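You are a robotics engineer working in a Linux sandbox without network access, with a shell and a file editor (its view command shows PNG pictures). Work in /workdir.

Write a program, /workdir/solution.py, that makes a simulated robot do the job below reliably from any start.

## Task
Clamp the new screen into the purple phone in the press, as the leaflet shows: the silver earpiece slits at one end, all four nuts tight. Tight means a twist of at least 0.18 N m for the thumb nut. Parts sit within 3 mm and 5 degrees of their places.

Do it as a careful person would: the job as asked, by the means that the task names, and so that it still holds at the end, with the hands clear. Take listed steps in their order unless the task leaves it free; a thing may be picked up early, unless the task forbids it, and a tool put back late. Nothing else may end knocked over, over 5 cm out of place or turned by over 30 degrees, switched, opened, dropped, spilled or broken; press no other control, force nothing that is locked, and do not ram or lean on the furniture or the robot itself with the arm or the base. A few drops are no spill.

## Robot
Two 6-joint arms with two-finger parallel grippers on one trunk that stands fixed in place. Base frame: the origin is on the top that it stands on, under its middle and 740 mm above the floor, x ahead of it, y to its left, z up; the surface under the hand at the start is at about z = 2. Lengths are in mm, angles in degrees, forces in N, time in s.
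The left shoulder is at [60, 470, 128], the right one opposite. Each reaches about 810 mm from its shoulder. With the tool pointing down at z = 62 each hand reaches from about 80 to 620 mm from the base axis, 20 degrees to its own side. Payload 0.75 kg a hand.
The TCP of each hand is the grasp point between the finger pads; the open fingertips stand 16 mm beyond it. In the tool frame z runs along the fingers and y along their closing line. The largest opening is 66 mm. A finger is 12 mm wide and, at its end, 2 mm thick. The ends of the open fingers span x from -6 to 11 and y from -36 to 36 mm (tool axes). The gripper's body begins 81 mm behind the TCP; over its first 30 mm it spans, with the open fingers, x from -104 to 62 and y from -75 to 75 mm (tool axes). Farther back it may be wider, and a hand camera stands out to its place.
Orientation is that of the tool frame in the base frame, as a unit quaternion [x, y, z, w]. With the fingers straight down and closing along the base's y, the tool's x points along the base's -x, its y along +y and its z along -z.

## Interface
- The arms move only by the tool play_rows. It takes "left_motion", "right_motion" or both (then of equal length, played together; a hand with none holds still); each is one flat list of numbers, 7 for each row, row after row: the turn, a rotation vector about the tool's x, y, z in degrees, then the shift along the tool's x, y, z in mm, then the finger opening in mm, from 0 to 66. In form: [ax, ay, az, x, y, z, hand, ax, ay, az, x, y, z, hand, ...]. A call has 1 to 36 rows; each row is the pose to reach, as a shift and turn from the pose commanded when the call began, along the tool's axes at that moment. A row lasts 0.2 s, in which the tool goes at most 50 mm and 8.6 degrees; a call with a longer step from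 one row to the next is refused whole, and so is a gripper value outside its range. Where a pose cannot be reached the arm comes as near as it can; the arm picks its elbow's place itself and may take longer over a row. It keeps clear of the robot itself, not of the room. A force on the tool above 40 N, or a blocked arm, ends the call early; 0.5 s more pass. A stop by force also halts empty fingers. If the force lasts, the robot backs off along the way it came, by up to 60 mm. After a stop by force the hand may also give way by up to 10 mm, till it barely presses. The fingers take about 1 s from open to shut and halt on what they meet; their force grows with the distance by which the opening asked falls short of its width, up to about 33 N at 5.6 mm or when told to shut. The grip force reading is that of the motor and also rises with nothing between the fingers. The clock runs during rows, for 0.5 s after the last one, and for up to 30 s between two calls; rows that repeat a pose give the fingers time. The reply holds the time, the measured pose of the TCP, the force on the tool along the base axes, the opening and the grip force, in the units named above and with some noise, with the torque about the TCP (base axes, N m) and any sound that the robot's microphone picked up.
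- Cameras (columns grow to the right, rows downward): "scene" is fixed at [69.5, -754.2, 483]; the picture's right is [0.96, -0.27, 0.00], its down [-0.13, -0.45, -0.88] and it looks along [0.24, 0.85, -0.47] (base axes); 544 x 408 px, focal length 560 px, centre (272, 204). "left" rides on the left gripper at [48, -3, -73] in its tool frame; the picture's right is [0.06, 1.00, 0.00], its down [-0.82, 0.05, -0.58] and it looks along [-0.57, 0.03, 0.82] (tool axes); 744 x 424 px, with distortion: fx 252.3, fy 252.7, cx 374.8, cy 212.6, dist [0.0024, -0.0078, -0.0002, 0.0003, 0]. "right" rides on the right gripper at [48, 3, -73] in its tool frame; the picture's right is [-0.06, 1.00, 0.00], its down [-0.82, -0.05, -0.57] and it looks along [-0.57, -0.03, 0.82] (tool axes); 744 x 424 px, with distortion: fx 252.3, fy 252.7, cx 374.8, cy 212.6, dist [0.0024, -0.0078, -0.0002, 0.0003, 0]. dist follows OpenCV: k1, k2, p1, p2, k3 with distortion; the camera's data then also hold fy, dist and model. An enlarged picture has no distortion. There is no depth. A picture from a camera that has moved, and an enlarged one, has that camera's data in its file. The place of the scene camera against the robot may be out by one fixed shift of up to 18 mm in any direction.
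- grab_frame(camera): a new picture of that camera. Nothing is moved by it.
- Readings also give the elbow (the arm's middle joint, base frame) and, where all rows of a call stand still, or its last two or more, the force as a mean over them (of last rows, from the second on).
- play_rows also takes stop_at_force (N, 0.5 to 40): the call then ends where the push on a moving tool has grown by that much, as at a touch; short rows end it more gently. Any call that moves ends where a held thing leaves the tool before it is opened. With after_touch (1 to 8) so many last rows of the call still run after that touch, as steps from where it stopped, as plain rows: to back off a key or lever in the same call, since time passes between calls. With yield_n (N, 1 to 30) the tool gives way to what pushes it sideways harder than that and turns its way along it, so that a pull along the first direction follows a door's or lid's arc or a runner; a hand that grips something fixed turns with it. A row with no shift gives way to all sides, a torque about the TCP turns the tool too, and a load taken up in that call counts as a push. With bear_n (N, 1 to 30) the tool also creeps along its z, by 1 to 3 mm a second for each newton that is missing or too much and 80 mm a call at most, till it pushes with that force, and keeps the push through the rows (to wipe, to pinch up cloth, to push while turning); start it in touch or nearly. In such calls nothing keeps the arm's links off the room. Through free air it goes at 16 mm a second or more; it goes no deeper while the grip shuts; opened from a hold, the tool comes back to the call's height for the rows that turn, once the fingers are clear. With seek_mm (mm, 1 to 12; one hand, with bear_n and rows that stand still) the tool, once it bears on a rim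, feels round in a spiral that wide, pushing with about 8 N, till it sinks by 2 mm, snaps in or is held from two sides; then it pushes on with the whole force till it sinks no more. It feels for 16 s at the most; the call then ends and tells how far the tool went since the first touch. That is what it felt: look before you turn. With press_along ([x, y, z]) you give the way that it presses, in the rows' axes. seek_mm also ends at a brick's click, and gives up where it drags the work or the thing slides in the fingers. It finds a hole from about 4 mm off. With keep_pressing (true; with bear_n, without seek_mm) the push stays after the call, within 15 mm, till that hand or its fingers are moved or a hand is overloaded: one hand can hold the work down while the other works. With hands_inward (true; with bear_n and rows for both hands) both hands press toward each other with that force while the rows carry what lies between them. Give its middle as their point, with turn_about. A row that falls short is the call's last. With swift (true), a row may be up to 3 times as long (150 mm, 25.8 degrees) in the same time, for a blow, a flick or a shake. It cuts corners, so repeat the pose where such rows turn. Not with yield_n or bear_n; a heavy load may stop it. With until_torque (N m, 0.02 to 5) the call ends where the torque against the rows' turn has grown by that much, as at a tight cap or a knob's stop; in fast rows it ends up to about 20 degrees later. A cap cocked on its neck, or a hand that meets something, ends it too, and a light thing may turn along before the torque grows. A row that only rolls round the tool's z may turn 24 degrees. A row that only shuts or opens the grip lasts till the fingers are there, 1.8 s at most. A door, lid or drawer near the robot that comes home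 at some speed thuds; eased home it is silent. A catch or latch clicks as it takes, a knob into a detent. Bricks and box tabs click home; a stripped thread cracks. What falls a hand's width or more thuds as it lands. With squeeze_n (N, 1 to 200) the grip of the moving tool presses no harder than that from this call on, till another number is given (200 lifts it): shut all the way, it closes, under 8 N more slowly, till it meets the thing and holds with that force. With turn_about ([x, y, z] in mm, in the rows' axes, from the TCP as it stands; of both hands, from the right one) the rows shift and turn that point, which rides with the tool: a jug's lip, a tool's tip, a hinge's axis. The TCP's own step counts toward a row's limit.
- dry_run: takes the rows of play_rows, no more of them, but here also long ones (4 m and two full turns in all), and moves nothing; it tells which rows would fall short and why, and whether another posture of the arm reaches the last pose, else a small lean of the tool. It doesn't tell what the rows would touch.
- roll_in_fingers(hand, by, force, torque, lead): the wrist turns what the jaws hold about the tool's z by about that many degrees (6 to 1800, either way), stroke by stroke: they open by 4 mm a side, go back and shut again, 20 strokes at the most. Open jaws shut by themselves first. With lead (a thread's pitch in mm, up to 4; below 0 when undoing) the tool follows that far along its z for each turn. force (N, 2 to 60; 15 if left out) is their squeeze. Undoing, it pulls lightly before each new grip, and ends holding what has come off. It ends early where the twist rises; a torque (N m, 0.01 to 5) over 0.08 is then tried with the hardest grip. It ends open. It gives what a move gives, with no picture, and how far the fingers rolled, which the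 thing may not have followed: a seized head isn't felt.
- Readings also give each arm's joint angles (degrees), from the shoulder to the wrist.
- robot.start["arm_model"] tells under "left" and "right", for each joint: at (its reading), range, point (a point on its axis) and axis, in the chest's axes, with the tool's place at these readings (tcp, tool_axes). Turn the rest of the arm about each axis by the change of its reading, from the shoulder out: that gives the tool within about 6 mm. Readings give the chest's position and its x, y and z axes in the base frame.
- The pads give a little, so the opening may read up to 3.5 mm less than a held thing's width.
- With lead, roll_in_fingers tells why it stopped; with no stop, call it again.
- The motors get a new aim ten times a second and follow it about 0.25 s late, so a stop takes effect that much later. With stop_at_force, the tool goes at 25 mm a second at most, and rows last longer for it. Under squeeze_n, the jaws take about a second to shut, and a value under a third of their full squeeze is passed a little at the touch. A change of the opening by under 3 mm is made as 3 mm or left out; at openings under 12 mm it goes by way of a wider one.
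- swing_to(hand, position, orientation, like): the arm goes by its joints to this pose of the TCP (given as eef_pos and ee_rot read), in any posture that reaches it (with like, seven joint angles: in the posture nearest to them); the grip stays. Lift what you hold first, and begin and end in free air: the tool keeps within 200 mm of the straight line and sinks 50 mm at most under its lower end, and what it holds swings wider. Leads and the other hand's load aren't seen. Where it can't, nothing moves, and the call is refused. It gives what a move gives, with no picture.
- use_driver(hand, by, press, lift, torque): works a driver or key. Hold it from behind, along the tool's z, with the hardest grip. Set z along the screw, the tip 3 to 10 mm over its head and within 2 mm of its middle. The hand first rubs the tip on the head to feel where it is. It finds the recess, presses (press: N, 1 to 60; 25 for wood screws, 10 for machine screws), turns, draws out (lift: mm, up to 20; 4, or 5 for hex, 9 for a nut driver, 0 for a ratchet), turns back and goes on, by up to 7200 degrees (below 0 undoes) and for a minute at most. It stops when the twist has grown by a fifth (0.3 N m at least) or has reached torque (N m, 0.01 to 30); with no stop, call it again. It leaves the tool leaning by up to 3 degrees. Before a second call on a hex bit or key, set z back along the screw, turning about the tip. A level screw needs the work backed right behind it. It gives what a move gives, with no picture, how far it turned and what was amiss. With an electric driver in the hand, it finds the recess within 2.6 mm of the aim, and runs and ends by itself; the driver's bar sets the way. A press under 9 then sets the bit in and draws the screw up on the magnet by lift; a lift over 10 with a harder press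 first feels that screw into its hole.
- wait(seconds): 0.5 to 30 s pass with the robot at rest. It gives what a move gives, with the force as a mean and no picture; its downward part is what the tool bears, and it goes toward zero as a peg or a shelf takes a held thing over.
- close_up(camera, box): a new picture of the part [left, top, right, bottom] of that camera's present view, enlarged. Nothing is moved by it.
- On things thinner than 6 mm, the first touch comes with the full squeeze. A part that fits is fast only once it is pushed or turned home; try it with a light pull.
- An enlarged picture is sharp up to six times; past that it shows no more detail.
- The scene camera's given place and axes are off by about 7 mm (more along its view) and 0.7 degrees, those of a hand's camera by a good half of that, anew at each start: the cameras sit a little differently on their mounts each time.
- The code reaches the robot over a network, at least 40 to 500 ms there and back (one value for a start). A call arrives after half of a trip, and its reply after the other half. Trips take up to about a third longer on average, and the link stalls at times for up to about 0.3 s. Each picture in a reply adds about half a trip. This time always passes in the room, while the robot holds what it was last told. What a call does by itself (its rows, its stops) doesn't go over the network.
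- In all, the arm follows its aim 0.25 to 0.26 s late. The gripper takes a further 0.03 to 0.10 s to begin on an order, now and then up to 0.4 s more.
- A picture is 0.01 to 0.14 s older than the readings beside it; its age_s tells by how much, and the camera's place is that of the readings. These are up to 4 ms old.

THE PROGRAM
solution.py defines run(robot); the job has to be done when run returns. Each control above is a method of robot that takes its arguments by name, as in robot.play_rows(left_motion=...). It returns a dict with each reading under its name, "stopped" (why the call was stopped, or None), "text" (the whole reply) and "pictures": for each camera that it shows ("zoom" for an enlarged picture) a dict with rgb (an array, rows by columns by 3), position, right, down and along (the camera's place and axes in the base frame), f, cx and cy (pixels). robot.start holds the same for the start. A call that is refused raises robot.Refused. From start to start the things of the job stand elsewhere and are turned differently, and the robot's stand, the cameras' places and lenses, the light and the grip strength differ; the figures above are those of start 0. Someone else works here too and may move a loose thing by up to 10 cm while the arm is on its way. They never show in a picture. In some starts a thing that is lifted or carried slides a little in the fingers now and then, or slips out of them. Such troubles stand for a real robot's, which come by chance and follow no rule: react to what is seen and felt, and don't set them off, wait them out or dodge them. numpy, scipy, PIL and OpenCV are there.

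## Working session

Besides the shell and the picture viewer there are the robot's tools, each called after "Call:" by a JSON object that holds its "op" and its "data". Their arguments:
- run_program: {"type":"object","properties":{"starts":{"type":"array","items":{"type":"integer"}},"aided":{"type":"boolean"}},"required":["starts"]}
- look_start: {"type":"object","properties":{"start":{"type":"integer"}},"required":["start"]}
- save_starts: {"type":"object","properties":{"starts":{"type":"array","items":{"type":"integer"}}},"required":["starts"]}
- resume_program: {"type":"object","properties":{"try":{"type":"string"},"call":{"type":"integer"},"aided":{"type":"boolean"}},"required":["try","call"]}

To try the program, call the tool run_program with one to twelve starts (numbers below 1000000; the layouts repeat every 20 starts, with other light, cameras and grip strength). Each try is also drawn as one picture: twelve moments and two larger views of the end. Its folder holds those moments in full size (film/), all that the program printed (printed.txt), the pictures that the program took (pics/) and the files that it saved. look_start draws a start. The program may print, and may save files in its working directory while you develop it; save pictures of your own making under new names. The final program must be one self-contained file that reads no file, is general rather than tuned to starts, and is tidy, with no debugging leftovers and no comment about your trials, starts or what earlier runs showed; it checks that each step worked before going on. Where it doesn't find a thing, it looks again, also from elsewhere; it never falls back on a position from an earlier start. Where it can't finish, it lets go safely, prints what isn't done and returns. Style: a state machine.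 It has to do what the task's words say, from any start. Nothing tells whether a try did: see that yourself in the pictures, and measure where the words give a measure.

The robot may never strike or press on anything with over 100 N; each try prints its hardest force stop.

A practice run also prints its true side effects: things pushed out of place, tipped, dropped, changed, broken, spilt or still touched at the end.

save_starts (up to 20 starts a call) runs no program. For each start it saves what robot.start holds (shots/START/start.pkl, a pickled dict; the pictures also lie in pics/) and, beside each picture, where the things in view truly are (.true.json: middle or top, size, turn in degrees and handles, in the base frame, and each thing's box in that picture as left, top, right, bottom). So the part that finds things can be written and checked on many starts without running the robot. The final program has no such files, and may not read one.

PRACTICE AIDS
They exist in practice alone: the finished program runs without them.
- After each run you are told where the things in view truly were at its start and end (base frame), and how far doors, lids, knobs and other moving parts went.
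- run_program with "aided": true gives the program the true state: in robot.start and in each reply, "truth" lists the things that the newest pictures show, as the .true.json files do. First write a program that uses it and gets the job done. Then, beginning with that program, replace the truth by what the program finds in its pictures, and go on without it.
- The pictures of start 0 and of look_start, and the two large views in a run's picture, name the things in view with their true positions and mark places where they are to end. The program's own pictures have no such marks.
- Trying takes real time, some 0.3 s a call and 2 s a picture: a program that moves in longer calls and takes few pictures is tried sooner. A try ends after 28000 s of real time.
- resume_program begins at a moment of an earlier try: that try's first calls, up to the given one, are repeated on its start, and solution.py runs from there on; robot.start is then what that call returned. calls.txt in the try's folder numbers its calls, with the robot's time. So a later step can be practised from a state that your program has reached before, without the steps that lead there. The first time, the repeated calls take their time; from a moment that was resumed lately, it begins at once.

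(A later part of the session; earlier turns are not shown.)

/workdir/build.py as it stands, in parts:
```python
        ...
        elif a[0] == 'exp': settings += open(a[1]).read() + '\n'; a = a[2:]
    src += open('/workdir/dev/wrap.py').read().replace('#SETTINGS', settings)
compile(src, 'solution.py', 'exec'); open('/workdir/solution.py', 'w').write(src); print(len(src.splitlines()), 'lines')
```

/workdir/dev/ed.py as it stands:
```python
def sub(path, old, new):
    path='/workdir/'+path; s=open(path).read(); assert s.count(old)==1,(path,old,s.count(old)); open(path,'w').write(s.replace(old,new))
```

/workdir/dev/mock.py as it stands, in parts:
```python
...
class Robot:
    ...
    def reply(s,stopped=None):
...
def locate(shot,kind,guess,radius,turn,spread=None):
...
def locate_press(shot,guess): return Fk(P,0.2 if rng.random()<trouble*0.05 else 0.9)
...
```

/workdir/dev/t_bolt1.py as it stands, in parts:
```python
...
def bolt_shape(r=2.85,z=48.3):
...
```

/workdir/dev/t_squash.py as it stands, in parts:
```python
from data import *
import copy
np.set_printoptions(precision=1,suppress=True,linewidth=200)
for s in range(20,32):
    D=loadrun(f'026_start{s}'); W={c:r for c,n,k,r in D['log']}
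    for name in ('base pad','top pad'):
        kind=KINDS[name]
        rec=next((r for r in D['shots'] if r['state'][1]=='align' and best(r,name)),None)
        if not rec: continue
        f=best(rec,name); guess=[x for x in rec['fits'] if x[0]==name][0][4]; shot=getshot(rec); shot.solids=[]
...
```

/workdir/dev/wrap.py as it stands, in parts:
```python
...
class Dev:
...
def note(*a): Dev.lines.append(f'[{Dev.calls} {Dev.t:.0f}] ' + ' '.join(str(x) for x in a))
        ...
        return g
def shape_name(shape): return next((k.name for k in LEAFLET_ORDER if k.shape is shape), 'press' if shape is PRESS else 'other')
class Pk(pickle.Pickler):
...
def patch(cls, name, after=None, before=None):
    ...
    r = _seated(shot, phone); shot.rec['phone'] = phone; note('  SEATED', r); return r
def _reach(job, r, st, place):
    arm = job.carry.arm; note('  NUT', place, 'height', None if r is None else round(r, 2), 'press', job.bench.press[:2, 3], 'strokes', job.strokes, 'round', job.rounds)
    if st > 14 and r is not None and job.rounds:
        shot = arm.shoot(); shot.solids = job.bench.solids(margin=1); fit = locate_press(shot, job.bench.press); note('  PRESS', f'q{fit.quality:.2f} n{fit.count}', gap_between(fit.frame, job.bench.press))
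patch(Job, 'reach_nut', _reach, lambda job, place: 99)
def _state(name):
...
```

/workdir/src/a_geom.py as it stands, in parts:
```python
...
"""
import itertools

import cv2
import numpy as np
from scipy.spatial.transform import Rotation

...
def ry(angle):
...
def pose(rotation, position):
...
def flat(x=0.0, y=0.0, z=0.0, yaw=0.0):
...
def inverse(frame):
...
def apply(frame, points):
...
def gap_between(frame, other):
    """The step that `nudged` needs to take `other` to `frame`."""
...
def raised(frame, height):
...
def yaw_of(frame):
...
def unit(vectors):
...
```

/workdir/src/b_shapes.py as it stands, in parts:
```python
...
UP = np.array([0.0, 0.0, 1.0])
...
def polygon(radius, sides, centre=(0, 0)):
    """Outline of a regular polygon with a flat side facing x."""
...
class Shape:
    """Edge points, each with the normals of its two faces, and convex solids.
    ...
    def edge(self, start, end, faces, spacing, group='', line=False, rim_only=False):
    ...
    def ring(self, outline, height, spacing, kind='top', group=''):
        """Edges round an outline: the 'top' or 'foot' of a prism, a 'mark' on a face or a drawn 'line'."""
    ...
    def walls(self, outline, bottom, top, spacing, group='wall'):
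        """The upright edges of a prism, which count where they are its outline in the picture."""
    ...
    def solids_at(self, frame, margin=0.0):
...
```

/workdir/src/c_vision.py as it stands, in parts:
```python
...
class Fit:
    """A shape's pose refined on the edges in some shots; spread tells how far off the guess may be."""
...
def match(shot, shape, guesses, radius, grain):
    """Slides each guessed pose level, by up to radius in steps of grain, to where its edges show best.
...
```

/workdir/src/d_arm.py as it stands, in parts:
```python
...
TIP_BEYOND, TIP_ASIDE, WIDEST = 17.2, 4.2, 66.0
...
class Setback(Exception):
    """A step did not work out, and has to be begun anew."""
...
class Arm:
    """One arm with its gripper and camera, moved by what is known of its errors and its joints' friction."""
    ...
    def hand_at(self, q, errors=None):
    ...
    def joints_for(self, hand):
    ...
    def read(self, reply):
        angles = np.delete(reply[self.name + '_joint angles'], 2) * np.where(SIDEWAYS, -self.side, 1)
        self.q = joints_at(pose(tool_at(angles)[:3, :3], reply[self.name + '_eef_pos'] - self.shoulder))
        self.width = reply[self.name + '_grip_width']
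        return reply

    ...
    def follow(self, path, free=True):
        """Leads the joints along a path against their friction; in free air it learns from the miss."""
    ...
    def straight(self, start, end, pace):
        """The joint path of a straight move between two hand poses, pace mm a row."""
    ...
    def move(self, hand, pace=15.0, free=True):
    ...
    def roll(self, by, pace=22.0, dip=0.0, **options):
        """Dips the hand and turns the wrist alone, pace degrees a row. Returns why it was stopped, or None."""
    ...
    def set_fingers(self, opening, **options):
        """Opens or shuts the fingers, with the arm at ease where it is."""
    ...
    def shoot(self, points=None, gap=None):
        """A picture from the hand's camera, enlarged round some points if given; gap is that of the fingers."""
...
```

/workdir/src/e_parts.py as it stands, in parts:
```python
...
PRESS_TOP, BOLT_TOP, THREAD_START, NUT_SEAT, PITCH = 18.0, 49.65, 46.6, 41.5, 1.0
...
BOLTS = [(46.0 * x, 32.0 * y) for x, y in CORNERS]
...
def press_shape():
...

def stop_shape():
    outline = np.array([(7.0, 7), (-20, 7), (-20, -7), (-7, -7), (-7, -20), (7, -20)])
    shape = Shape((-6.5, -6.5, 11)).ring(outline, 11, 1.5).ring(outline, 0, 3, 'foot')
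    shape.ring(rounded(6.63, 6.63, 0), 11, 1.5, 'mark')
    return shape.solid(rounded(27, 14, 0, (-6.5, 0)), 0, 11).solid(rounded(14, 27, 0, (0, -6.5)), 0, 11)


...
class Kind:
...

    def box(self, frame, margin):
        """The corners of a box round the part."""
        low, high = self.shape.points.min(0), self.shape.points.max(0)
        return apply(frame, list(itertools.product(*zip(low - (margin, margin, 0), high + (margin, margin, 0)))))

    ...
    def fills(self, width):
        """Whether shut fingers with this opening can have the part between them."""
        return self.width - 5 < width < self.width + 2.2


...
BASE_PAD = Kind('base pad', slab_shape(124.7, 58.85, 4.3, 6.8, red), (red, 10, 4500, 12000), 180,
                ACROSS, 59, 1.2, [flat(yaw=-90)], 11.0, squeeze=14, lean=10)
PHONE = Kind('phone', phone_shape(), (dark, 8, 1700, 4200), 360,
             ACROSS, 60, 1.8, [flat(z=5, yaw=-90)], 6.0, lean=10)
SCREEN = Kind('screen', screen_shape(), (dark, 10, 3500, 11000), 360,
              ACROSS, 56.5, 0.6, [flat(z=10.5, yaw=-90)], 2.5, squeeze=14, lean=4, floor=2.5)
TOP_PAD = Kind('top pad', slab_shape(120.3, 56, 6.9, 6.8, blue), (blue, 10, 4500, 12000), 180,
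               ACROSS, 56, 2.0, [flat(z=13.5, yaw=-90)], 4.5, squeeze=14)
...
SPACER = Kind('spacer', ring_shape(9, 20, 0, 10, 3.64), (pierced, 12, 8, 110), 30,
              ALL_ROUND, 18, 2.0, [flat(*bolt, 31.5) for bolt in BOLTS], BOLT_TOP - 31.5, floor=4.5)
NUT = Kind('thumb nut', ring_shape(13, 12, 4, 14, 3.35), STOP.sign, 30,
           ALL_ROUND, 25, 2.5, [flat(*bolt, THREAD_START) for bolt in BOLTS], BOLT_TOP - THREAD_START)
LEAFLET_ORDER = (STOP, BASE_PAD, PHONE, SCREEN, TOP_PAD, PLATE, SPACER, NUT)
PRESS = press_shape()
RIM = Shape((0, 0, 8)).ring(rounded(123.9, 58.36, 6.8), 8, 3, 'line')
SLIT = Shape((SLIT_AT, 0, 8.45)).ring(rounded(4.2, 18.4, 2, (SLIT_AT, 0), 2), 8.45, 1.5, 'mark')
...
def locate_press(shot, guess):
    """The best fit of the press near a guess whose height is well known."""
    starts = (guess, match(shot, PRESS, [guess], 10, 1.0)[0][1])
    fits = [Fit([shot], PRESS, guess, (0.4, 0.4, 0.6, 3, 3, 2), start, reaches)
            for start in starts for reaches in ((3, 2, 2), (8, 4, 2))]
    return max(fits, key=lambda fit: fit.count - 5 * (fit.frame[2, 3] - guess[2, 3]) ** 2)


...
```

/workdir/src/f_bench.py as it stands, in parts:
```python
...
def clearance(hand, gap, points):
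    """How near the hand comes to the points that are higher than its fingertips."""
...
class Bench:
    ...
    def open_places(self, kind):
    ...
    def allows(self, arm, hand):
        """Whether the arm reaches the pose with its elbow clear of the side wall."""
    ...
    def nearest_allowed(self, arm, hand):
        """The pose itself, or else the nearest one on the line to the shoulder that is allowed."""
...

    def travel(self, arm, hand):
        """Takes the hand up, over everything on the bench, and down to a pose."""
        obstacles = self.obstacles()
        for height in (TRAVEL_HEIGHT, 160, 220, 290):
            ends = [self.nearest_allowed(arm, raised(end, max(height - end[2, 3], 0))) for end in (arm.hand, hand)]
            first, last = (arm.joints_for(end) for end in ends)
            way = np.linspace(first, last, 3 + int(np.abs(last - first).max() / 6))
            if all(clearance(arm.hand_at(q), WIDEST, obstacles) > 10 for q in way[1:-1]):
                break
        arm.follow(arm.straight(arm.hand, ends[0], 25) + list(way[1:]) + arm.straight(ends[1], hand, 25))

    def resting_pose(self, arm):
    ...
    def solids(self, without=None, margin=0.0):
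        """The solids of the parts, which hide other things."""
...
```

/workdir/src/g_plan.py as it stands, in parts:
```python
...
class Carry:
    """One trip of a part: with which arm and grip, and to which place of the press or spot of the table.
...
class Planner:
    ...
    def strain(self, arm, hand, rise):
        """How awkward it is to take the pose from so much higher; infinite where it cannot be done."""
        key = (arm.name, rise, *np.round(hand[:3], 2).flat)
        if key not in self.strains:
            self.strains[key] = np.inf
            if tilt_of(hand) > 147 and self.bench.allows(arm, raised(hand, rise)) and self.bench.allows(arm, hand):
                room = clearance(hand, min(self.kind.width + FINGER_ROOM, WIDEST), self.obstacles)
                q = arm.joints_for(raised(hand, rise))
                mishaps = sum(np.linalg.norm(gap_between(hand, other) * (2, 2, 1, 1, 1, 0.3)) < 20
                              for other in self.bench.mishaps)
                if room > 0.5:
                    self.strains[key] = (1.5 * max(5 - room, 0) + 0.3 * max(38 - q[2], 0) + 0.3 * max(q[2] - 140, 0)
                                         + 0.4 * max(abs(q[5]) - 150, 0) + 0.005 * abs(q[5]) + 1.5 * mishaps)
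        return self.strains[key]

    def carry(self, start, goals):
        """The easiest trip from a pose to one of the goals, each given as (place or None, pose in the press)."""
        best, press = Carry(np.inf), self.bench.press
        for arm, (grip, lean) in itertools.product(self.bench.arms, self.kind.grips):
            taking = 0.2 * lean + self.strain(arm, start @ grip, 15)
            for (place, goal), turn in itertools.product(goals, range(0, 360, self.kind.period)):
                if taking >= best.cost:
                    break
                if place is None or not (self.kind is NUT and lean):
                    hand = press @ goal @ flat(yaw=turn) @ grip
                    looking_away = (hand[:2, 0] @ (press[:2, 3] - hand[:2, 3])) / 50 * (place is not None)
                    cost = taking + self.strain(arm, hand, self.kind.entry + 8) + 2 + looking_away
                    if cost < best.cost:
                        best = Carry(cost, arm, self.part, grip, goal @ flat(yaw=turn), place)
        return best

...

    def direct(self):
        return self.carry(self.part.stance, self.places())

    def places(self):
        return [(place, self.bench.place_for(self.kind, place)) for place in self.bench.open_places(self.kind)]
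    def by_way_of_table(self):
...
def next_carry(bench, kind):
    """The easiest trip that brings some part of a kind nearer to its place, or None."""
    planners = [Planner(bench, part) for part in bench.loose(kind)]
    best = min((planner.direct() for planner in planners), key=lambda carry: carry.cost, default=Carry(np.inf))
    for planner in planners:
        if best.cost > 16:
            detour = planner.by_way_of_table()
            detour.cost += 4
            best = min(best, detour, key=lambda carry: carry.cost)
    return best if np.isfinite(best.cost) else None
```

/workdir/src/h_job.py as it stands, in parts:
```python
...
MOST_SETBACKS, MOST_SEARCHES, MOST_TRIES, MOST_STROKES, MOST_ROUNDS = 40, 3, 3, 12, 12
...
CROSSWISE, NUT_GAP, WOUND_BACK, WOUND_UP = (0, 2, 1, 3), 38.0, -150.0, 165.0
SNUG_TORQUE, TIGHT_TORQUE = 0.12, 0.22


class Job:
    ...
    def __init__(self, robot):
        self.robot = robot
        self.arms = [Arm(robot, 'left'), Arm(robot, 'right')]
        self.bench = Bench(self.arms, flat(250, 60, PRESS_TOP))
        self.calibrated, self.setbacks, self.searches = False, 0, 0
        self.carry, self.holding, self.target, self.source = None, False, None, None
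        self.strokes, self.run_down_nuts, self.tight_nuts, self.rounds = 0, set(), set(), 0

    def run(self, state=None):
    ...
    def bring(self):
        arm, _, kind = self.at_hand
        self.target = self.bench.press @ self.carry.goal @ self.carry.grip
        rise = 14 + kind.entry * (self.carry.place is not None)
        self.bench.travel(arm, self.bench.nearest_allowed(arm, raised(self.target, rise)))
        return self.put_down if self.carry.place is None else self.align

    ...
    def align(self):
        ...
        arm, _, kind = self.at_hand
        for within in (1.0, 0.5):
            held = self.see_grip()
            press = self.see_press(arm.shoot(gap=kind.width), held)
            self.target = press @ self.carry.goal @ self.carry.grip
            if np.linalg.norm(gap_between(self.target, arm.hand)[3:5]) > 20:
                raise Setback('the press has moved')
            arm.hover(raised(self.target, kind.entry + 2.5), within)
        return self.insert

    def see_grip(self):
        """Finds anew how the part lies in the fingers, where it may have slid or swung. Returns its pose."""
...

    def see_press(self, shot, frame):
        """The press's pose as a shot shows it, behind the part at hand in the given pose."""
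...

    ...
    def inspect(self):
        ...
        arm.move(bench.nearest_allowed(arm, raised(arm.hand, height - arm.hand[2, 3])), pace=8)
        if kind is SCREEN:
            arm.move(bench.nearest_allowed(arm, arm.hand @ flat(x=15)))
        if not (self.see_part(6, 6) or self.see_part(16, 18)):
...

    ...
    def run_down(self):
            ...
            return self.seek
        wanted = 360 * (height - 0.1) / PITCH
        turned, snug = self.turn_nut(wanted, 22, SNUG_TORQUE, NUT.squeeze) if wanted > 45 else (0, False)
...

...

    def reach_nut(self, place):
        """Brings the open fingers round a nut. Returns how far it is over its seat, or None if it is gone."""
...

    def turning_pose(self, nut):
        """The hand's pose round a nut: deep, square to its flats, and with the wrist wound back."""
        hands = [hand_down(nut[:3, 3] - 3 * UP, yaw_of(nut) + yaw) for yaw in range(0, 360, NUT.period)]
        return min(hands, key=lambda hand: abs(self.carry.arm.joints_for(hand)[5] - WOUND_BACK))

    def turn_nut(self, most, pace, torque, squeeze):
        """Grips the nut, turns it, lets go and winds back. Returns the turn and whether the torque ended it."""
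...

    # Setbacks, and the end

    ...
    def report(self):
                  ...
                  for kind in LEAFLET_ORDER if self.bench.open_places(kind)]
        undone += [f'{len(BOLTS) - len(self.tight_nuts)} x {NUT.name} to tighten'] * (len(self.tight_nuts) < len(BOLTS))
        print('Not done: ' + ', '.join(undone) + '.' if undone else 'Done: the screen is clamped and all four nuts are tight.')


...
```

View /workdir/tmp/a.png

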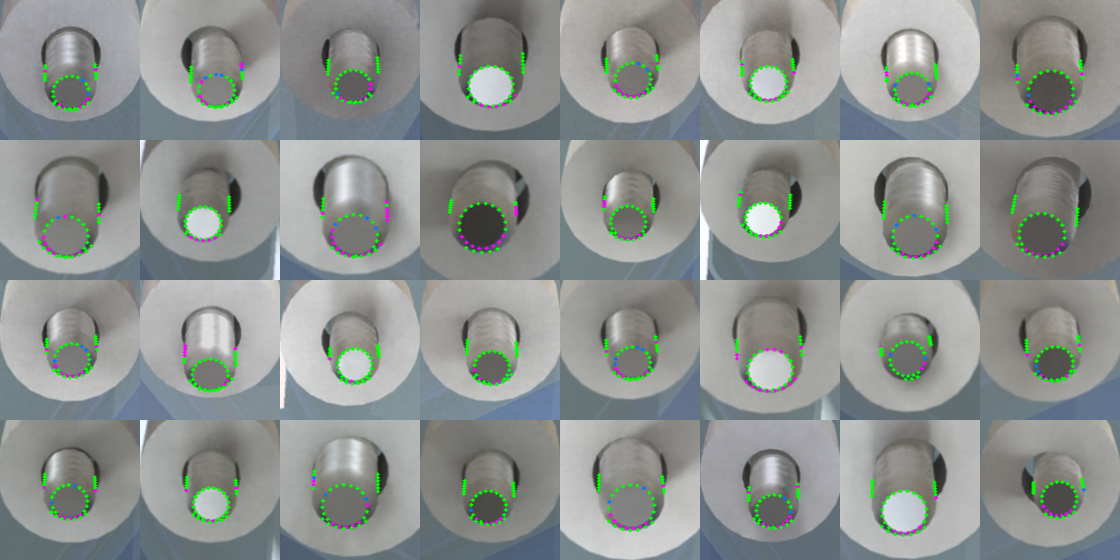

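```bash
cd /workdir && cp -r src src_bak_026 && cd dev && python3 - <<'E'
from ed import sub
# ---- shapes, parts
sub('src/a_geom.py','import itertools\n\nimport cv2\nimport numpy as np\n','import copy\nimport itertools\n\nimport cv2\nimport numpy as np\nfrom scipy.optimize import linear_sum_assignment\nfrom scipy.spatial import cKDTree\n')
sub('src/e_parts.py','''def stop_shape():''','''def bolt_shape():
    """A bolt's end: its flat tip, the shank's outline and the far side of the round shoulder between them."""
    shape = Shape((0, 0, BOLT_TOP)).ring(polygon(2.08, 20), BOLT_TOP, 1, 'mark').walls(polygon(3.02, 24), 42.5, 47.3, 0.7)
    shoulder = polygon(2.75, 24)
    for a, b in zip(shoulder, np.roll(shoulder, -1, 0)):
        shape.edge((*a, 48.6), (*b, 48.6), [unit(np.r_[-(a + b), -1])] * 2, 1)
    return shape


def stop_shape():''')
sub('src/e_parts.py','PRESS = press_shape()\n','PRESS, BOLT = press_shape(), bolt_shape()\n')
sub('src/e_parts.py','''    def box(self, frame, margin):''','''    def squashed(self, width):
        """The same kind, as it looks when the fingers squash it to a width."""
        kind, shape = copy.copy(self), copy.copy(self.shape)
        kind.shape, shape.points = shape, shape.points * (1, width / self.width, 1)
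        return kind

    def box(self, frame, margin):''')
sub('src/e_parts.py','(0.4, 0.4, 0.6, 3, 3, 2), start, reaches)','(0.3, 0.3, 0.6, 3, 3, 0.4), start, reaches)')
sub('src/e_parts.py','''        return self.width - 5 < width < self.width + 2.2''','''        return self.width - 5.5 < width < self.width + 2.2''')
# ---- bench
sub('src/f_bench.py','''    def travel(self, arm, hand):
        """Takes the hand up, over everything on the bench, and down to a pose."""
        obstacles = self.obstacles()
''','''    def travel(self, arm, hand, carry=None):
        """Takes the hand up, over everything on the bench, and down to a pose."""
        obstacles = self.obstacles(without=carry and carry.part)
''')
sub('src/f_bench.py','''        arm.follow(arm.straight(arm.hand, ends[0], 25) + list(way[1:]) + arm.straight(ends[1], hand, 25))
''','''        if carry:
            way = self.low_way(carry, way, obstacles, (arm.hand[2, 3], hand[2, 3]))
        first, last = arm.hand_at(way[0]), arm.hand_at(way[-1])
        arm.follow(arm.straight(arm.hand, first, 25) + list(way[1:]) + arm.straight(last, hand, 25))

    def low_way(self, carry, way, obstacles, end_heights):
        """A way in short steps on which a part is carried no higher than it has to be."""
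        arm, stride = carry.arm, 20.0
        load = apply(inverse(carry.grip), carry.part.kind.shape.points * (1, 1, 0))
        tallest = 2 + max(kind.height for kind in LEAFLET_ORDER if self.open_places(kind))
        length = np.linalg.norm(np.diff([arm.hand_at(q)[:3, 3] for q in way], axis=0), axis=1).sum()
        hands = [arm.hand_at(q) for q in np.linspace(way[0], way[-1], max(len(way), 2 + int(length / stride)))]
        heights = []
        for hand in hands:
            underside = apply(hand, load)
            near = cKDTree(underside[:, :2]).query(obstacles[:, :2], distance_upper_bound=30)[0] < 30
            drop = underside[:, 2].min() - obstacles[near, 2].max(initial=tallest) - 10
            while drop > 0 and not (self.allows(arm, raised(hand, -drop))
                                    and clearance(raised(hand, -drop), WIDEST, obstacles) > 10):
                drop -= 10
            heights.append(hand[2, 3] - max(drop, 0))
        heights[0], heights[-1] = np.maximum((heights[0], heights[-1]), end_heights)
        steps = np.arange(len(hands))
        heights = (np.array(heights) - stride * np.abs(steps[:, None] - steps)).max(1)
        return [arm.joints_for(raised(hand, min(height - hand[2, 3], 0))) for hand, height in zip(hands, heights)]
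''')
# ---- planner
sub('src/g_plan.py','''                if room > 0.5:
                    self.strains[key] = (1.5 * max(5 - room, 0) + 0.3 * max(38 - q[2], 0) + 0.3 * max(q[2] - 140, 0)
''','''                if room > 0.5 and q[2] > 26:
                    self.strains[key] = (1.5 * max(5 - room, 0) + 0.3 * max(55 - q[2], 0) + 0.3 * max(q[2] - 140, 0)
''')
sub('src/g_plan.py','''                if place is None or not (self.kind is NUT and lean):
                    hand = press @ goal @ flat(yaw=turn) @ grip
                    looking_away = (hand[:2, 0] @ (press[:2, 3] - hand[:2, 3])) / 50 * (place is not None)
                    cost = taking + self.strain(arm, hand, self.kind.entry + 8) + 2 + looking_away
                    if cost < best.cost:
                        best = Carry(cost, arm, self.part, grip, goal @ flat(yaw=turn), place)
''','''                hand = press @ goal @ flat(yaw=turn) @ grip
                looking_away = (hand[:2, 0] @ (press[:2, 3] - hand[:2, 3])) / 50 * (place is not None)
                cost = taking + self.strain(arm, hand, self.kind.entry + 8) + 2 + looking_away
                if cost < best.cost:
                    best = Carry(cost, arm, self.part, grip, goal @ flat(yaw=turn), place)
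''')
sub('src/g_plan.py','''    def direct(self):
        return self.carry(self.part.stance, self.places())

''','')
sub('src/g_plan.py','''    best = min((planner.direct() for planner in planners), key=lambda carry: carry.cost, default=Carry(np.inf))
    for planner in planners:
        if best.cost > 16:
            detour = planner.by_way_of_table()
            detour.cost += 4
''','''    if not planners:
        return None
    trips = [[planner.carry(planner.part.stance, [place]) for place in planner.places()] for planner in planners]
    pairs = linear_sum_assignment([[min(trip.cost, 30) for trip in row] for row in trips])
    best = min((trips[row][column] for row, column in zip(*pairs)), key=lambda carry: carry.cost)
    for planner in planners:
        if best.cost > 12:
            detour = planner.by_way_of_table()
            detour.cost += 4
''')
# ---- job
sub('src/h_job.py','''SNUG_TORQUE, TIGHT_TORQUE = 0.12, 0.22
''','''# Twists in N m: where running down ends, what counts as tight with a margin, and what is aimed at.
SNUG_TWIST, TIGHT_TWIST, FULL_TWIST = 0.12, 0.22, 0.25
''')
sub('src/h_job.py','''        self.strokes, self.run_down_nuts, self.tight_nuts, self.rounds = 0, set(), set(), 0
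''','''        self.strokes, self.run_down_nuts, self.idle_twists = 0, set(), []
        self.rounds, self.tight_rounds = 0, np.zeros(len(BOLTS), int)
''')
sub('src/h_job.py','''        rise = 14 + kind.entry * (self.carry.place is not None)
        self.bench.travel(arm, self.bench.nearest_allowed(arm, raised(self.target, rise)))
''','''        over = raised(self.target, 14 + kind.entry * (self.carry.place is not None))
        if kind in (SPACER, NUT) and self.carry.place is not None:
            over = flat(*-16 * unit(over[:2, 0])) @ over
        self.bench.travel(arm, self.bench.nearest_allowed(arm, over), self.carry)
''')
sub('src/h_job.py','''        for within in (1.0, 0.5):
            held = self.see_grip()
            press = self.see_press(arm.shoot(gap=kind.width), held)
            self.target = press @ self.carry.goal @ self.carry.grip
            if np.linalg.norm(gap_between(self.target, arm.hand)[3:5]) > 20:
''','''        on_bolt = kind in (SPACER, NUT)
        for first, within in ((True, 1.0), (False, 0.5)):
            held = self.see_grip(0 if first else 1.5)
            if first or not on_bolt:
                press = self.see_press(arm.shoot(gap=kind.width), held)
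            if first and on_bolt:
                press = self.see_bolt(held)
            self.target = press @ self.carry.goal @ self.carry.grip
            if np.linalg.norm(gap_between(self.target, arm.hand)[3:5]) > 30:
''')
s=open('/workdir/src/h_job.py').read()
a=s.index('    def see_grip(self):'); b=s.index('    def see_press(self, shot, frame):')
s=s[:a]+'''    def see_grip(self, least):
        """Finds how the part lies in the fingers, where it may have slid or swung. Returns its pose.

        A change of less than `least` mm is put down to the picture.
        """
        arm, _, kind = self.at_hand
        known, fits = arm.hand @ inverse(self.carry.grip), []
        looks = kind.squashed(arm.width + 0.8) if kind is TOP_PAD else kind
        for radius, swings, slides in ((5, (0,), (0,)), (15, (0, 8, -8, 16, -16), (0, 4, 8))):
            if not any(fit.quality > 0.65 for fit in fits):
                shot = arm.shoot(kind.box(known, radius + 1), gap=kind.width)
                fits += [locate(shot, looks, arm.hand @ pose(ry(swing), slide * UP) @ inverse(self.carry.grip),
                                radius, 0, (2, 2, 2, 2, 2, 2)) for swing in swings for slide in slides]
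        best = max(fits, key=lambda fit: fit.quality)
        if best.quality < 0.5:
            raise Setback(f'the {kind.name} is not seen in the fingers')
        seen = best.frame @ flat(yaw=-yaw_of(inverse(known) @ best.frame) * (kind in (SPACER, NUT)))
        if np.abs(gap_between(seen, known) * (0.5, 0.5, 0.5, 1, 1, 1)).max() > least:
            self.carry.grip = inverse(seen) @ arm.hand
        return arm.hand @ inverse(self.carry.grip)

    def see_bolt(self, held):
        """The press's pose, shifted so that the bolt for the part at hand stands where a close look shows it."""
        arm, _, kind = self.at_hand
        bolt = self.bench.press @ flat(*BOLTS[self.carry.place])
        shot = arm.shoot(apply(bolt, BOLT.points), gap=kind.width)
        shot.solids = kind.shape.solids_at(held, 0.5)
        fit = Fit([shot], BOLT, match(shot, BOLT, [bolt], 6, 0.25)[0][1], (0.01, 0.01, 0.01, 2, 2, 0.05), reaches=(4, 2))
        return flat(*(fit.frame - bolt)[:2, 3] * (fit.quality > 0.55 and fit.count > 20)) @ self.bench.press

'''+s[b:]
a=s.index('        wanted = 360 * (height - 0.1) / PITCH'); b=s.index('    def reach_nut(self, place):')
s=s[:a]+'''        arm, wanted, turned, snug = self.carry.arm, 360 * (height - 0.1) / PITCH, 0, False
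        if wanted > 45:
            start = self.grip_nut(NUT.squeeze)
            snug = arm.roll(min(wanted, WOUND_UP - start), dip=0.7, until_torque=SNUG_TWIST)
            turned = arm.q[5] - start
            self.idle_twists += [arm.twist] * (not snug)
            self.let_go_nut()
        self.strokes += 1
        if turned > wanted - 110 or snug and height - PITCH * turned / 360 < 2.5:
            self.run_down_nuts.add(place)
            self.strokes = 0
        return self.run_down

    def tighten(self):
        """One crosswise round over the nuts. They are done when all are tight in two rounds running."""
        self.rounds += 1
        for place in CROSSWISE:
            if self.reach_nut(place) is None:
                return self.seek
            self.tight_rounds[place] = (self.tight_rounds[place] + 1) * (self.twist_nut() > TIGHT_TWIST)
        return self.finish if self.tight_rounds.min() >= 2 or self.rounds >= MOST_ROUNDS else self.tighten

    def twist_nut(self):
        """Turns the nut in small steps, a quarter turn at most. Returns the most twist that it stood."""
        arm, most = self.carry.arm, 0
        self.grip_nut(200)
        centre, friction = arm.hand[:2, 3], np.median(self.idle_twists or [arm.twist + SNUG_TWIST])
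        for _ in range(9):
            arm.roll(10, pace=6)
            twist = arm.twist - friction
            most = max(most, twist)
            slipping = most > TIGHT_TWIST and twist < most - 0.06 or np.linalg.norm(arm.hand[:2, 3] - centre) > 3
            if most > FULL_TWIST or slipping:
                break
        self.let_go_nut()
        return most

'''+s[b:]
a=s.index('    def turn_nut(self, most, pace, torque, squeeze):'); b=s.index('    # Setbacks, and the end')
s=s[:a]+'''    def grip_nut(self, squeeze):
        """Shuts the fingers on the nut. Returns the wrist's angle."""
        arm = self.carry.arm
        arm.set_fingers(0, squeeze_n=squeeze)
        if not NUT.fills(arm.width):
            raise Setback('the fingers have no hold on the thumb nut')
        return arm.q[5]

    def let_go_nut(self):
        """Opens the fingers and winds the wrist back."""
        arm = self.carry.arm
        arm.set_fingers(NUT_GAP)
        back = NUT.period * round((arm.q[5] - WOUND_BACK) / NUT.period)
        if back and arm.roll(-back):
            raise Setback('the open fingers met something while winding back')

'''+s[b:]
open('/workdir/src/h_job.py','w').write(s)
sub('src/h_job.py','nut[:3, 3] - 3 * UP','nut[:3, 3] - 6.5 * UP')
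sub('src/h_job.py','''        if kind is SCREEN:
            arm.move(bench''','''        if kind in (BASE_PAD, PHONE, SCREEN, TOP_PAD):
            arm.move(bench''')
sub('src/h_job.py','''        undone += [f'{len(BOLTS) - len(self.tight_nuts)} x {NUT.name} to tighten'] * (len(self.tight_nuts) < len(BOLTS))
''','''        slack = (self.tight_rounds == 0).sum()
        undone += [f'{slack} x {NUT.name} to tighten'] if slack else []
''')
sub('src/d_arm.py','''        self.width = reply[self.name + '_grip_width']
''','''        self.width, self.twist = reply[self.name + '_grip_width'], reply[self.name + '_wrist_torque'][2]
''')
E
cat mock.py | head -80; cat t_plan.py
```

```text
"""logic test with a perfect robot and truth-based vision"""
from t_plan import *
import traceback
seed=int(sys.argv[2]); trouble=float(sys.argv[3]); rng=np.random.default_rng(seed)
T=setup(int(sys.argv[1])); truthparts=T.parts; P=T.press; truthparts.append(Part(NUT,flat(*Planner(T,T.loose(NUT)[0]).free_spots()[3])))
class Fk:
    def __init__(s,frame,q): s.frame,s.quality,s.count,s.information,s.spread=frame,q,100,np.eye(6)*100,np.zeros(6)
    def share(s,g): return 1
class Robot:
    class Refused(Exception): pass
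    def __init__(s):
        s.start=pickle.load(open(f'../shots/{sys.argv[1]}/start.pkl','rb')); s.A={n:Arm(s,n) for n in ('left','right')}
        s.cmd={n:flat(*a.shoulder)@tool_at(a.q) for n,a in s.A.items()}; s.w={'left':66,'right':66}; s.held={}; s.calls=0; s.t=0
    def reply(s,stopped=None):
        s.calls+=1; r=dict(stopped=stopped,text='')
        for n,a in s.A.items():
            q=joints_at(flat(*-a.shoulder)@s.cmd[n]); r[n+'_joint angles']=np.insert(q*np.where(SIDEWAYS,-a.side,1),2,0); r[n+'_eef_pos']=s.cmd[n][:3,3]; r[n+'_grip_width']=s.w[n]
        return r
    def swing_to(s,hand,position,orientation): s.cmd[hand]=pose(Rotation.from_quat(orientation).as_matrix(),position); return s.reply()
    def play_rows(s,**k):
        n='left' if 'left_motion' in k else 'right'; rows=np.reshape(k[n+'_motion'],(-1,7)); assert len(rows)<=36; s.t+=0.7+0.2*len(rows)
        c0=s.cmd[n]; prev=np.eye(4)
        for r in rows:
            step=pose(turn_of(r[:3]),r[3:6]); g=gap_between(step,prev); prev=step
            assert np.linalg.norm(g[3:])<=50 and (np.linalg.norm(g[:3])<=8.6 or np.linalg.norm(g[[0,1,3,4,5]])<1e-3 and abs(g[2])<=24),g
            s.cmd[n]=c0@step; H=s.cmd[n]@flat(z=TIP_BEYOND)
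            if n in s.held:
                p,grip=s.held[n]
                if r[6]>s.w[n]+3 or rng.random()<trouble*0.002:
                    del s.held[n]; f=levelled(p.frame); local=apply(inverse(P),f[:3,3]); near=[g for g in p.kind.places if np.linalg.norm(g[:2,3]-local[:2])<4]
                    if near: f[:2,3]=(P@near[0])[:2,3]+rng.normal(size=2)*(0.2+2*(rng.random()<trouble*0.2)); f[2,3]=min(f[2,3],(P@near[0])[2,3]) if p.kind is NUT else (P@near[0])[2,3]
                    else: f[2,3]=18 if (np.abs(local[:2])<(65,100)).all() else 2
                    p.frame=f
                    if r[6]<=s.w[n]+3: s.w[n]=0; return s.reply('the held thing left the tool')
                elif 'until_torque' in k or p.kind is NUT and 55<p.frame[2,3]<64:
                    p.frame=raised(p.frame,-g[2]/360)@flat(yaw=-g[2])
                    if p.frame[2,3]<59.2: p.frame[2,3]=59.2; return s.reply('torque')
                    continue
                else: p.frame=H@inverse(grip); continue
            if r[6]==0 and s.w[n]>0:
                c=[p for p in truthparts if np.linalg.norm((apply(p.frame,p.kind.shape.middle)-H[:3,3])[:2])<12 and p.frame[2,3]+p.kind.height>H[2,3] and s.w[n]>p.kind.width]
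                if c and rng.random()>trouble*0.05: p=max(c,key=lambda p:p.frame[2,3]); s.held[n]=p,inverse(p.frame)@H; s.w[n]=p.kind.width-1; continue
            s.w[n]=r[6]
            if rng.random()<trouble*0.0005: return s.reply('force')
        return s.reply()
    def grab_frame(s,camera): return dict(pictures={camera:s.start['pictures'][camera]})
    def close_up(s,camera,box): assert box[2]>box[0] and box[3]>box[1] and min(box)>=0; return dict(pictures={'zoom':s.start['pictures'][camera]})
def locate(shot,kind,guess,radius,turn,spread=None):
    c=[p for p in truthparts if p.kind is kind and np.linalg.norm((apply(p.frame,kind.shape.middle)-apply(guess,kind.shape.middle))[:2])<1.4*radius+2 and abs(p.frame[2,3]-guess[2,3])<9]
    if not c or rng.random()<trouble*0.02: return Fk(guess,0.2)
    f=c[0].frame; return Fk(min((kind.turned(f,y) for y in range(0,360,kind.period)),key=lambda g:abs(wrapped(yaw_of(g)-yaw_of(guess)))),0.9)
def locate_press(shot,guess): return Fk(P,0.2 if rng.random()<trouble*0.05 else 0.9)
def search_press(shot,guess,r,t,z,accept): return Fk(P,0.9) if accept(Fk(P,0.9)) and rng.random()>trouble*0.1 else None
def screen_seated(shot,phone): return rng.random()>trouble*0.5
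Arm.find_fingers=lambda a:True; Bench.balance=lambda *a:None; Shot.shows=lambda s,p,m=4:np.ones(len(p),bool)
Bench.spots=lambda b,shot,sign:[shot.on_level(shot.pixels(apply(p.frame,p.kind.shape.middle)),sign[1])[0] for p in truthparts if p.kind.sign is sign and np.linalg.norm(p.frame[:2,3]-shot.eye[:2])<220]
import lib; Arm.resting_aim=lambda a,q:q; lib.JOINT_FRICTION=JOINT_FRICTION*0; lib.locate,lib.locate_press,lib.search_press,lib.screen_seated=locate,locate_press,search_press,screen_seated
R=Robot(); job=Job(R); job.run(); print('calls',R.calls,'t',round(R.t),'setbacks',job.setbacks)
for k in LEAFLET_ORDER:
    if job.bench.open_places(k): print(k.name,'known',[(p.frame[:3,3].round(),p.place) for p in job.bench.parts if p.kind is k],'true',[p.frame[:3,3].round() for p in truthparts if p.kind is k],job.bench.origin); break
from lib import *
import time
def truth(s):
    th=[]
    for c in ('scene','left','right'):
        for t in json.load(open(f'../shots/{s}/pics/000_{c}.true.json'))['things']:
            if not any(t['name']==u['name'] and t['centre']==u['centre'] for u in th): th.append(t)
    return th
K={'corner stop':STOP,'base pad':BASE_PAD,'glued phone body':PHONE,'new screen':SCREEN,'top pad':TOP_PAD,'pressure plate':PLATE,'nylon spacer':SPACER,'thumb nut':NUT}
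class R: pass
def setup(s):
    rob=R(); rob.start=pickle.load(open(f'../shots/{s}/start.pkl','rb')); th=truth(s); d={t['name']:t for t in th}
    C=np.array([round((d['new screen']['centre'][0]-120)/50)*50, round((d['new screen']['centre'][1]+42)/50)*50+30])
    B=Bench([Arm(rob,'left'),Arm(rob,'right')],flat(*C,18))
    for t in th:
        k=K[t['name']]; F=flat(*t['centre'][:2],t['foot_top_z'][0],t['yaw']+(90 if k is STOP else 0))@flat(*-k.shape.middle[:2]); B.parts.append(Part(k,F))
    return B
if __name__=='__main__':
  for s in map(int,sys.argv[1:]):
    B=setup(s); out=[]; t0=time.time()
    for k in LEAFLET_ORDER:
        out.append('|')
        while B.loose(k):
            c=next_carry(B,k)
            if c is None: out.append('FAIL'+str([p.frame[:2,3].round() for p in B.loose(k)])); B.parts=[p for p in B.parts if p not in B.loose(k)]; break
            lean=round(180-tilt_of(c.grip))
            out.append(f"{c.arm.name[0]}{c.cost:.0f}"+(f"/{lean}" if lean else '')+('' if c.place is not None else f"S({c.goal[0,3]:.0f},{c.goal[1,3]:.0f})"))
            c.part.place=c.place; c.part.frame=c.goal if c.place is not None else B.press@c.goal
    print(s,B.origin[:2],' '.join(out),round(time.time()-t0),flush=True)
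```

```bash
cd /workdir/dev && python3 - <<'E'
from ed import sub
sub('dev/mock.py',"r[n+'_grip_width']=s.w[n]","r[n+'_grip_width']=s.w[n]; r[n+'_wrist_torque']=[0,0,0.1+rng.normal()*0.02+(max(59.2-s.held[n][0].frame[2,3],0)*1.5 if n in s.held else 0)]")
sub('dev/mock.py',"if p.frame[2,3]<59.2: p.frame[2,3]=59.2; return s.reply('torque')","if p.frame[2,3]<59.1 and 'until_torque' in k: return s.reply('torque')")
sub('dev/mock.py',"Arm.find_fingers=lambda a:True;","Job.see_bolt=lambda j,h:j.bench.press; Arm.find_fingers=lambda a:True;")
sub('dev/wrap.py',"def _reach(job, r, st, place):","""patch(Job, 'see_bolt', lambda job, r, st, held: note('  BOLT', gap_between(r, job.bench.press)[3:5], 'q%.2f n%d' % Dev.shots[-1]['fits'][-1][2:4]))
patch(Job, 'twist_nut', lambda job, r, st: note('  TWIST', round(r, 2), 'friction', np.median(job.idle_twists or [0]), [round(100 * e[3][job.carry.arm.name + '_wrist_torque'][2]) for e in Dev.log if e[0] > st + 1][:-1]), lambda job: Dev.calls)
def _reach(job, r, st, place):""")
sub('dev/wrap.py',"""    if st > 14 and r is not None and job.rounds:
        shot = arm.shoot(); shot.solids = job.bench.solids(margin=1); fit = locate_press(shot, job.bench.press); note('  PRESS', f'q{fit.quality:.2f} n{fit.count}', gap_between(fit.frame, job.bench.press))
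""","")
sub('dev/wrap.py',"'press' if shape is PRESS else 'other')","'press' if shape is PRESS else 'bolt' if shape is BOLT else 'other')")
E
nproc; (for s in 0 1 2 3 4 5 6 7 8 9 10 11 12 13 14 15 16 17 18 19; do echo $s; done | xargs -P 4 -n 1 python3 t_plan.py | sort -n) ; for s in 0 3; do python3 mock.py $s 1 0 & done; wait
```

```text
2
0 [250.  30.] | l1 l1 l5/4 l11/30 | l5/4 | l3/4 | r6/4 | r2 | r3/4 | r1 r1 l1 l2 | r3/4 l4/10 l6/20 14
1 [200.  30.] | l1 l2 l4 l6/4 | l5/4 | l3/4 | r2 | r2 | r2 | l1 l2 l2 l4/10 | r1 r2 l3/4 18
2 [250.  30.] | l1 l1 l4 l4/4 | l5/4 | l3/4 | r2 | r2 | r3/4 | l1 l2 l2 | r1 r1 l4/10 r6/20 14
3 [250. 130.] | l1 l2 l6 l8/30 | l5/4 | l4/4 | l2 | r9S(-160,-220) l3/4 | l10/20 | l1 l1 l2 l3/4 | l3/10 l4/10 r5/20 19
4 [200.  80.] | r1 l1 l4 l7 | l5/4 | l3/4 | l2 | r10/20 | r5/10 | l1 l1 l2 l4/10 | r1 l3/4 r3/4 16
5 [250.  30.] | l1 l2 l4 l5/4 | l5/4 | l3/4 | r2 | r2 | r3 | l1 l1 l2 l2 | r1 l1 r2 15
6 [250.  80.] | l1 l2 l8/30 l9/10 | l5/4 | l4/4 | l4/4 | r5/10 | l6/10 | l1 l1 l2 l2 | r2 l2/4 r5/20 17
7 [200. 130.] | l1 l2 l4 l9/30 | l5/4 | l10/4 | l2 | r10/20 | l5/10 | l1 l2 l4/4 r4/10 | l2 l2 l5/10 16
8 [250.  30.] | l1 l1 l5/4 l11/30 | l5/4 | l3/4 | r2 | r2 | r3/4 | l1 l2 l2 l5 | l4/10 r4/10 r4/10 15
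9 [250.  30.] | l1 l1 l4 l5/4 | l5/4 | l3/4 | r4 | r2 | r3 | l1 l1 l2 l3/10 | r2 r2/4 l4/10 16
10 [200.  80.] | r1 l1 l3 l5/4 | l5/4 | l3/4 | l2 | r4/10 | r5/10 | l1 r1 l2 l3/4 | r1 l1 r6/10 17
11 [250. 130.] | l1 l1 l4 l7 | l5/4 | l3/4 | l2 | r9/4S(-160,-40) l2 | l7/20 | l1 l1 l1 l2 | l1 l5/10 r5/20 19
12 [200.  30.] | l1 l1 l4 l7/4 | l5/4 | l3/4 | r2 | r2 | r2 | l1 l2 l3/4 l4/10 | r1 r2 l4/10 15
13 [200.  30.] | l1 l1 l4 l4 | l7/4 | l3/4 | r2 | r2 | r2 | l1 l1 l2 l3/4 | r2 r3/4 r3/10 16
14 [250. 130.] | l1 l3 l3/4 l8/30 | l5/4 | l3/4 | l2 | r9/4S(-160,-40) l2 | l10/20 | l1 l2 l2 l4/10 | l3/4 l3/4 l5/20 20
15 [200.  80.] | l1 l2 r8/4 l9 | l5/4 | l3/4 | l2 | r4/10 | r5/10 | l1 l2 l4/10 l7/20 | l1 r1 l3/4 15
16 [300.  30.] | l1 l1 l5/4 l6/10 | l5/4 | l3/4 | r3/4 | r6/4 | r4/10 | l1 l1 l1 l4/10 | r1 l5/20 r6/20 12
17 [300.  80.] | l1 l2 l3 l4 | l5/4 | l3/4 | l8/4 | r8/10 | l6/20 | l1 l1 l2 l2 | l3/4 l5/20 r5/20 11
18 [250. 130.] | l1 l1 l3 l8/4 | l5/4 | l3/4 | l2 | r12/20 | l2 | l1 l2 l4/10 l4/10 | l2 l2/4 r5/20 8
19 [200.  30.] | l1 l2/4 l4 l4 | l5/4 | l3/4 | r2 | r2 | r2 | l1 r1 l4/10 l4/10 | r1 l3/4 r3/4 8
Setback in align: the top pad is not seen in the fingers
Setback in align: the top pad is not seen in the fingers
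Setback in align: the top pad is not seen in the fingers
Setback in align: the top pad is not seen in the fingers
Setback in align: the top pad is not seen in the fingers
Setback in align: the top pad is not seen in the fingers
Setback in align: the top pad is not seen in the fingers
Setback in align: the top pad is not seen in the fingers
Setback in align: the top pad is not seen in the fingers
Setback in align: the top pad is not seen in the fingers
Setback in align: the top pad is not seen in the fingers
Setback in align: the top pad is not seen in the fingers
Setback in align: the top pad is not seen in the fingers
Setback in align: the top pad is not seen in the fingers
Setback in align: the top pad is not seen in the fingers
Setback in align: the top pad is not seen in the fingers
Setback in align: the top pad is not seen in the fingers
Setback in align: the top pad is not seen in the fingers
Setback in align: the top pad is not seen in the fingers
Setback in align: the top pad is not seen in the fingers
Setback in align: the top pad is not seen in the fingers
Setback in align: the top pad is not seen in the fingers
Setback in align: the top pad is not seen in the fingers
Setback in align: the top pad is not seen in the fingers
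Setback in align: the top pad is not seen in the fingers
Setback in align: the top pad is not seen in the fingers
Setback in align: the top pad is not seen in the fingers
Setback in align: the top pad is not seen in the fingers
Setback in align: the top pad is not seen in the fingers
Setback in align: the top pad is not seen in the fingers
Setback in align: the top pad is not seen in the fingers
Setback in align: the top pad is not seen in the fingers
Setback in align: the top pad is not seen in the fingers
Setback in align: the top pad is not seen in the fingers
Setback in align: the top pad is not seen in the fingers
Setback in align: the top pad is not seen in the fingers
Setback in align: the top pad is not seen in the fingers
Setback in align: the top pad is not seen in the fingers
Setback in align: the top pad is not seen in the fingers
Setback in align: the top pad is not seen in the fingers
Not done: 1 x top pad to place, 1 x pressure plate to place, 4 x spacer to place, 4 x thumb nut to place, 4 x thumb nut to tighten.
calls 382 t 823 setbacks 40
top pad known [(array([  90., -110.,    2.]), None)] true [array([  90., -110.,    2.])] [250.  30.   0.]
Setback in align: the top pad is not seen in the fingers
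Setback in align: the top pad is not seen in the fingers
Setback in align: the top pad is not seen in the fingers
Setback in align: the top pad is not seen in the fingers
Setback in align: the top pad is not seen in the fingers
Setback in align: the top pad is not seen in the fingers
Setback in align: the top pad is not seen in the fingers
Setback in align: the top pad is not seen in the fingers
Setback in align: the top pad is not seen in the fingers
Setback in align: the top pad is not seen in the fingers
Setback in align: the top pad is not seen in the fingers
Setback in align: the top pad is not seen in the fingers
Setback in align: the top pad is not seen in the fingers
Setback in align: the top pad is not seen in the fingers
Setback in align: the top pad is not seen in the fingers
Setback in align: the top pad is not seen in the fingers
Setback in align: the top pad is not seen in the fingers
Setback in align: the top pad is not seen in the fingers
Setback in align: the top pad is not seen in the fingers
Setback in align: the top pad is not seen in the fingers
Setback in align: the top pad is not seen in the fingers
Setback in align: the top pad is not seen in the fingers
Setback in align: the top pad is not seen in the fingers
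Setback in align: the top pad is not seen in the fingers
Setback in align: the top pad is not seen in the fingers
Setback in align: the top pad is not seen in the fingers
Setback in align: the top pad is not seen in the fingers
Setback in align: the top pad is not seen in the fingers
Setback in align: the top pad is not seen in the fingers
Setback in align: the top pad is not seen in the fingers
Setback in align: the top pad is not seen in the fingers
Setback in align: the top pad is not seen in the fingers
Setback in align: the top pad is not seen in the fingers
Setback in align: the top pad is not seen in the fingers
Setback in align: the top pad is not seen in the fingers
Setback in align: the top pad is not seen in the fingers
Setback in align: the top pad is not seen in the fingers
Setback in align: the top pad is not seen in the fingers
Setback in align: the top pad is not seen in the fingers
Setback in align: the top pad is not seen in the fingers
Not done: 1 x top pad to place, 1 x pressure plate to place, 4 x spacer to place, 4 x thumb nut to place, 4 x thumb nut to tighten.
calls 392 t 850 setbacks 40
top pad known [(array([ 70., 170.,   2.]), None)] true [array([ 70., 170.,   2.])] [250. 130.   0.]
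```

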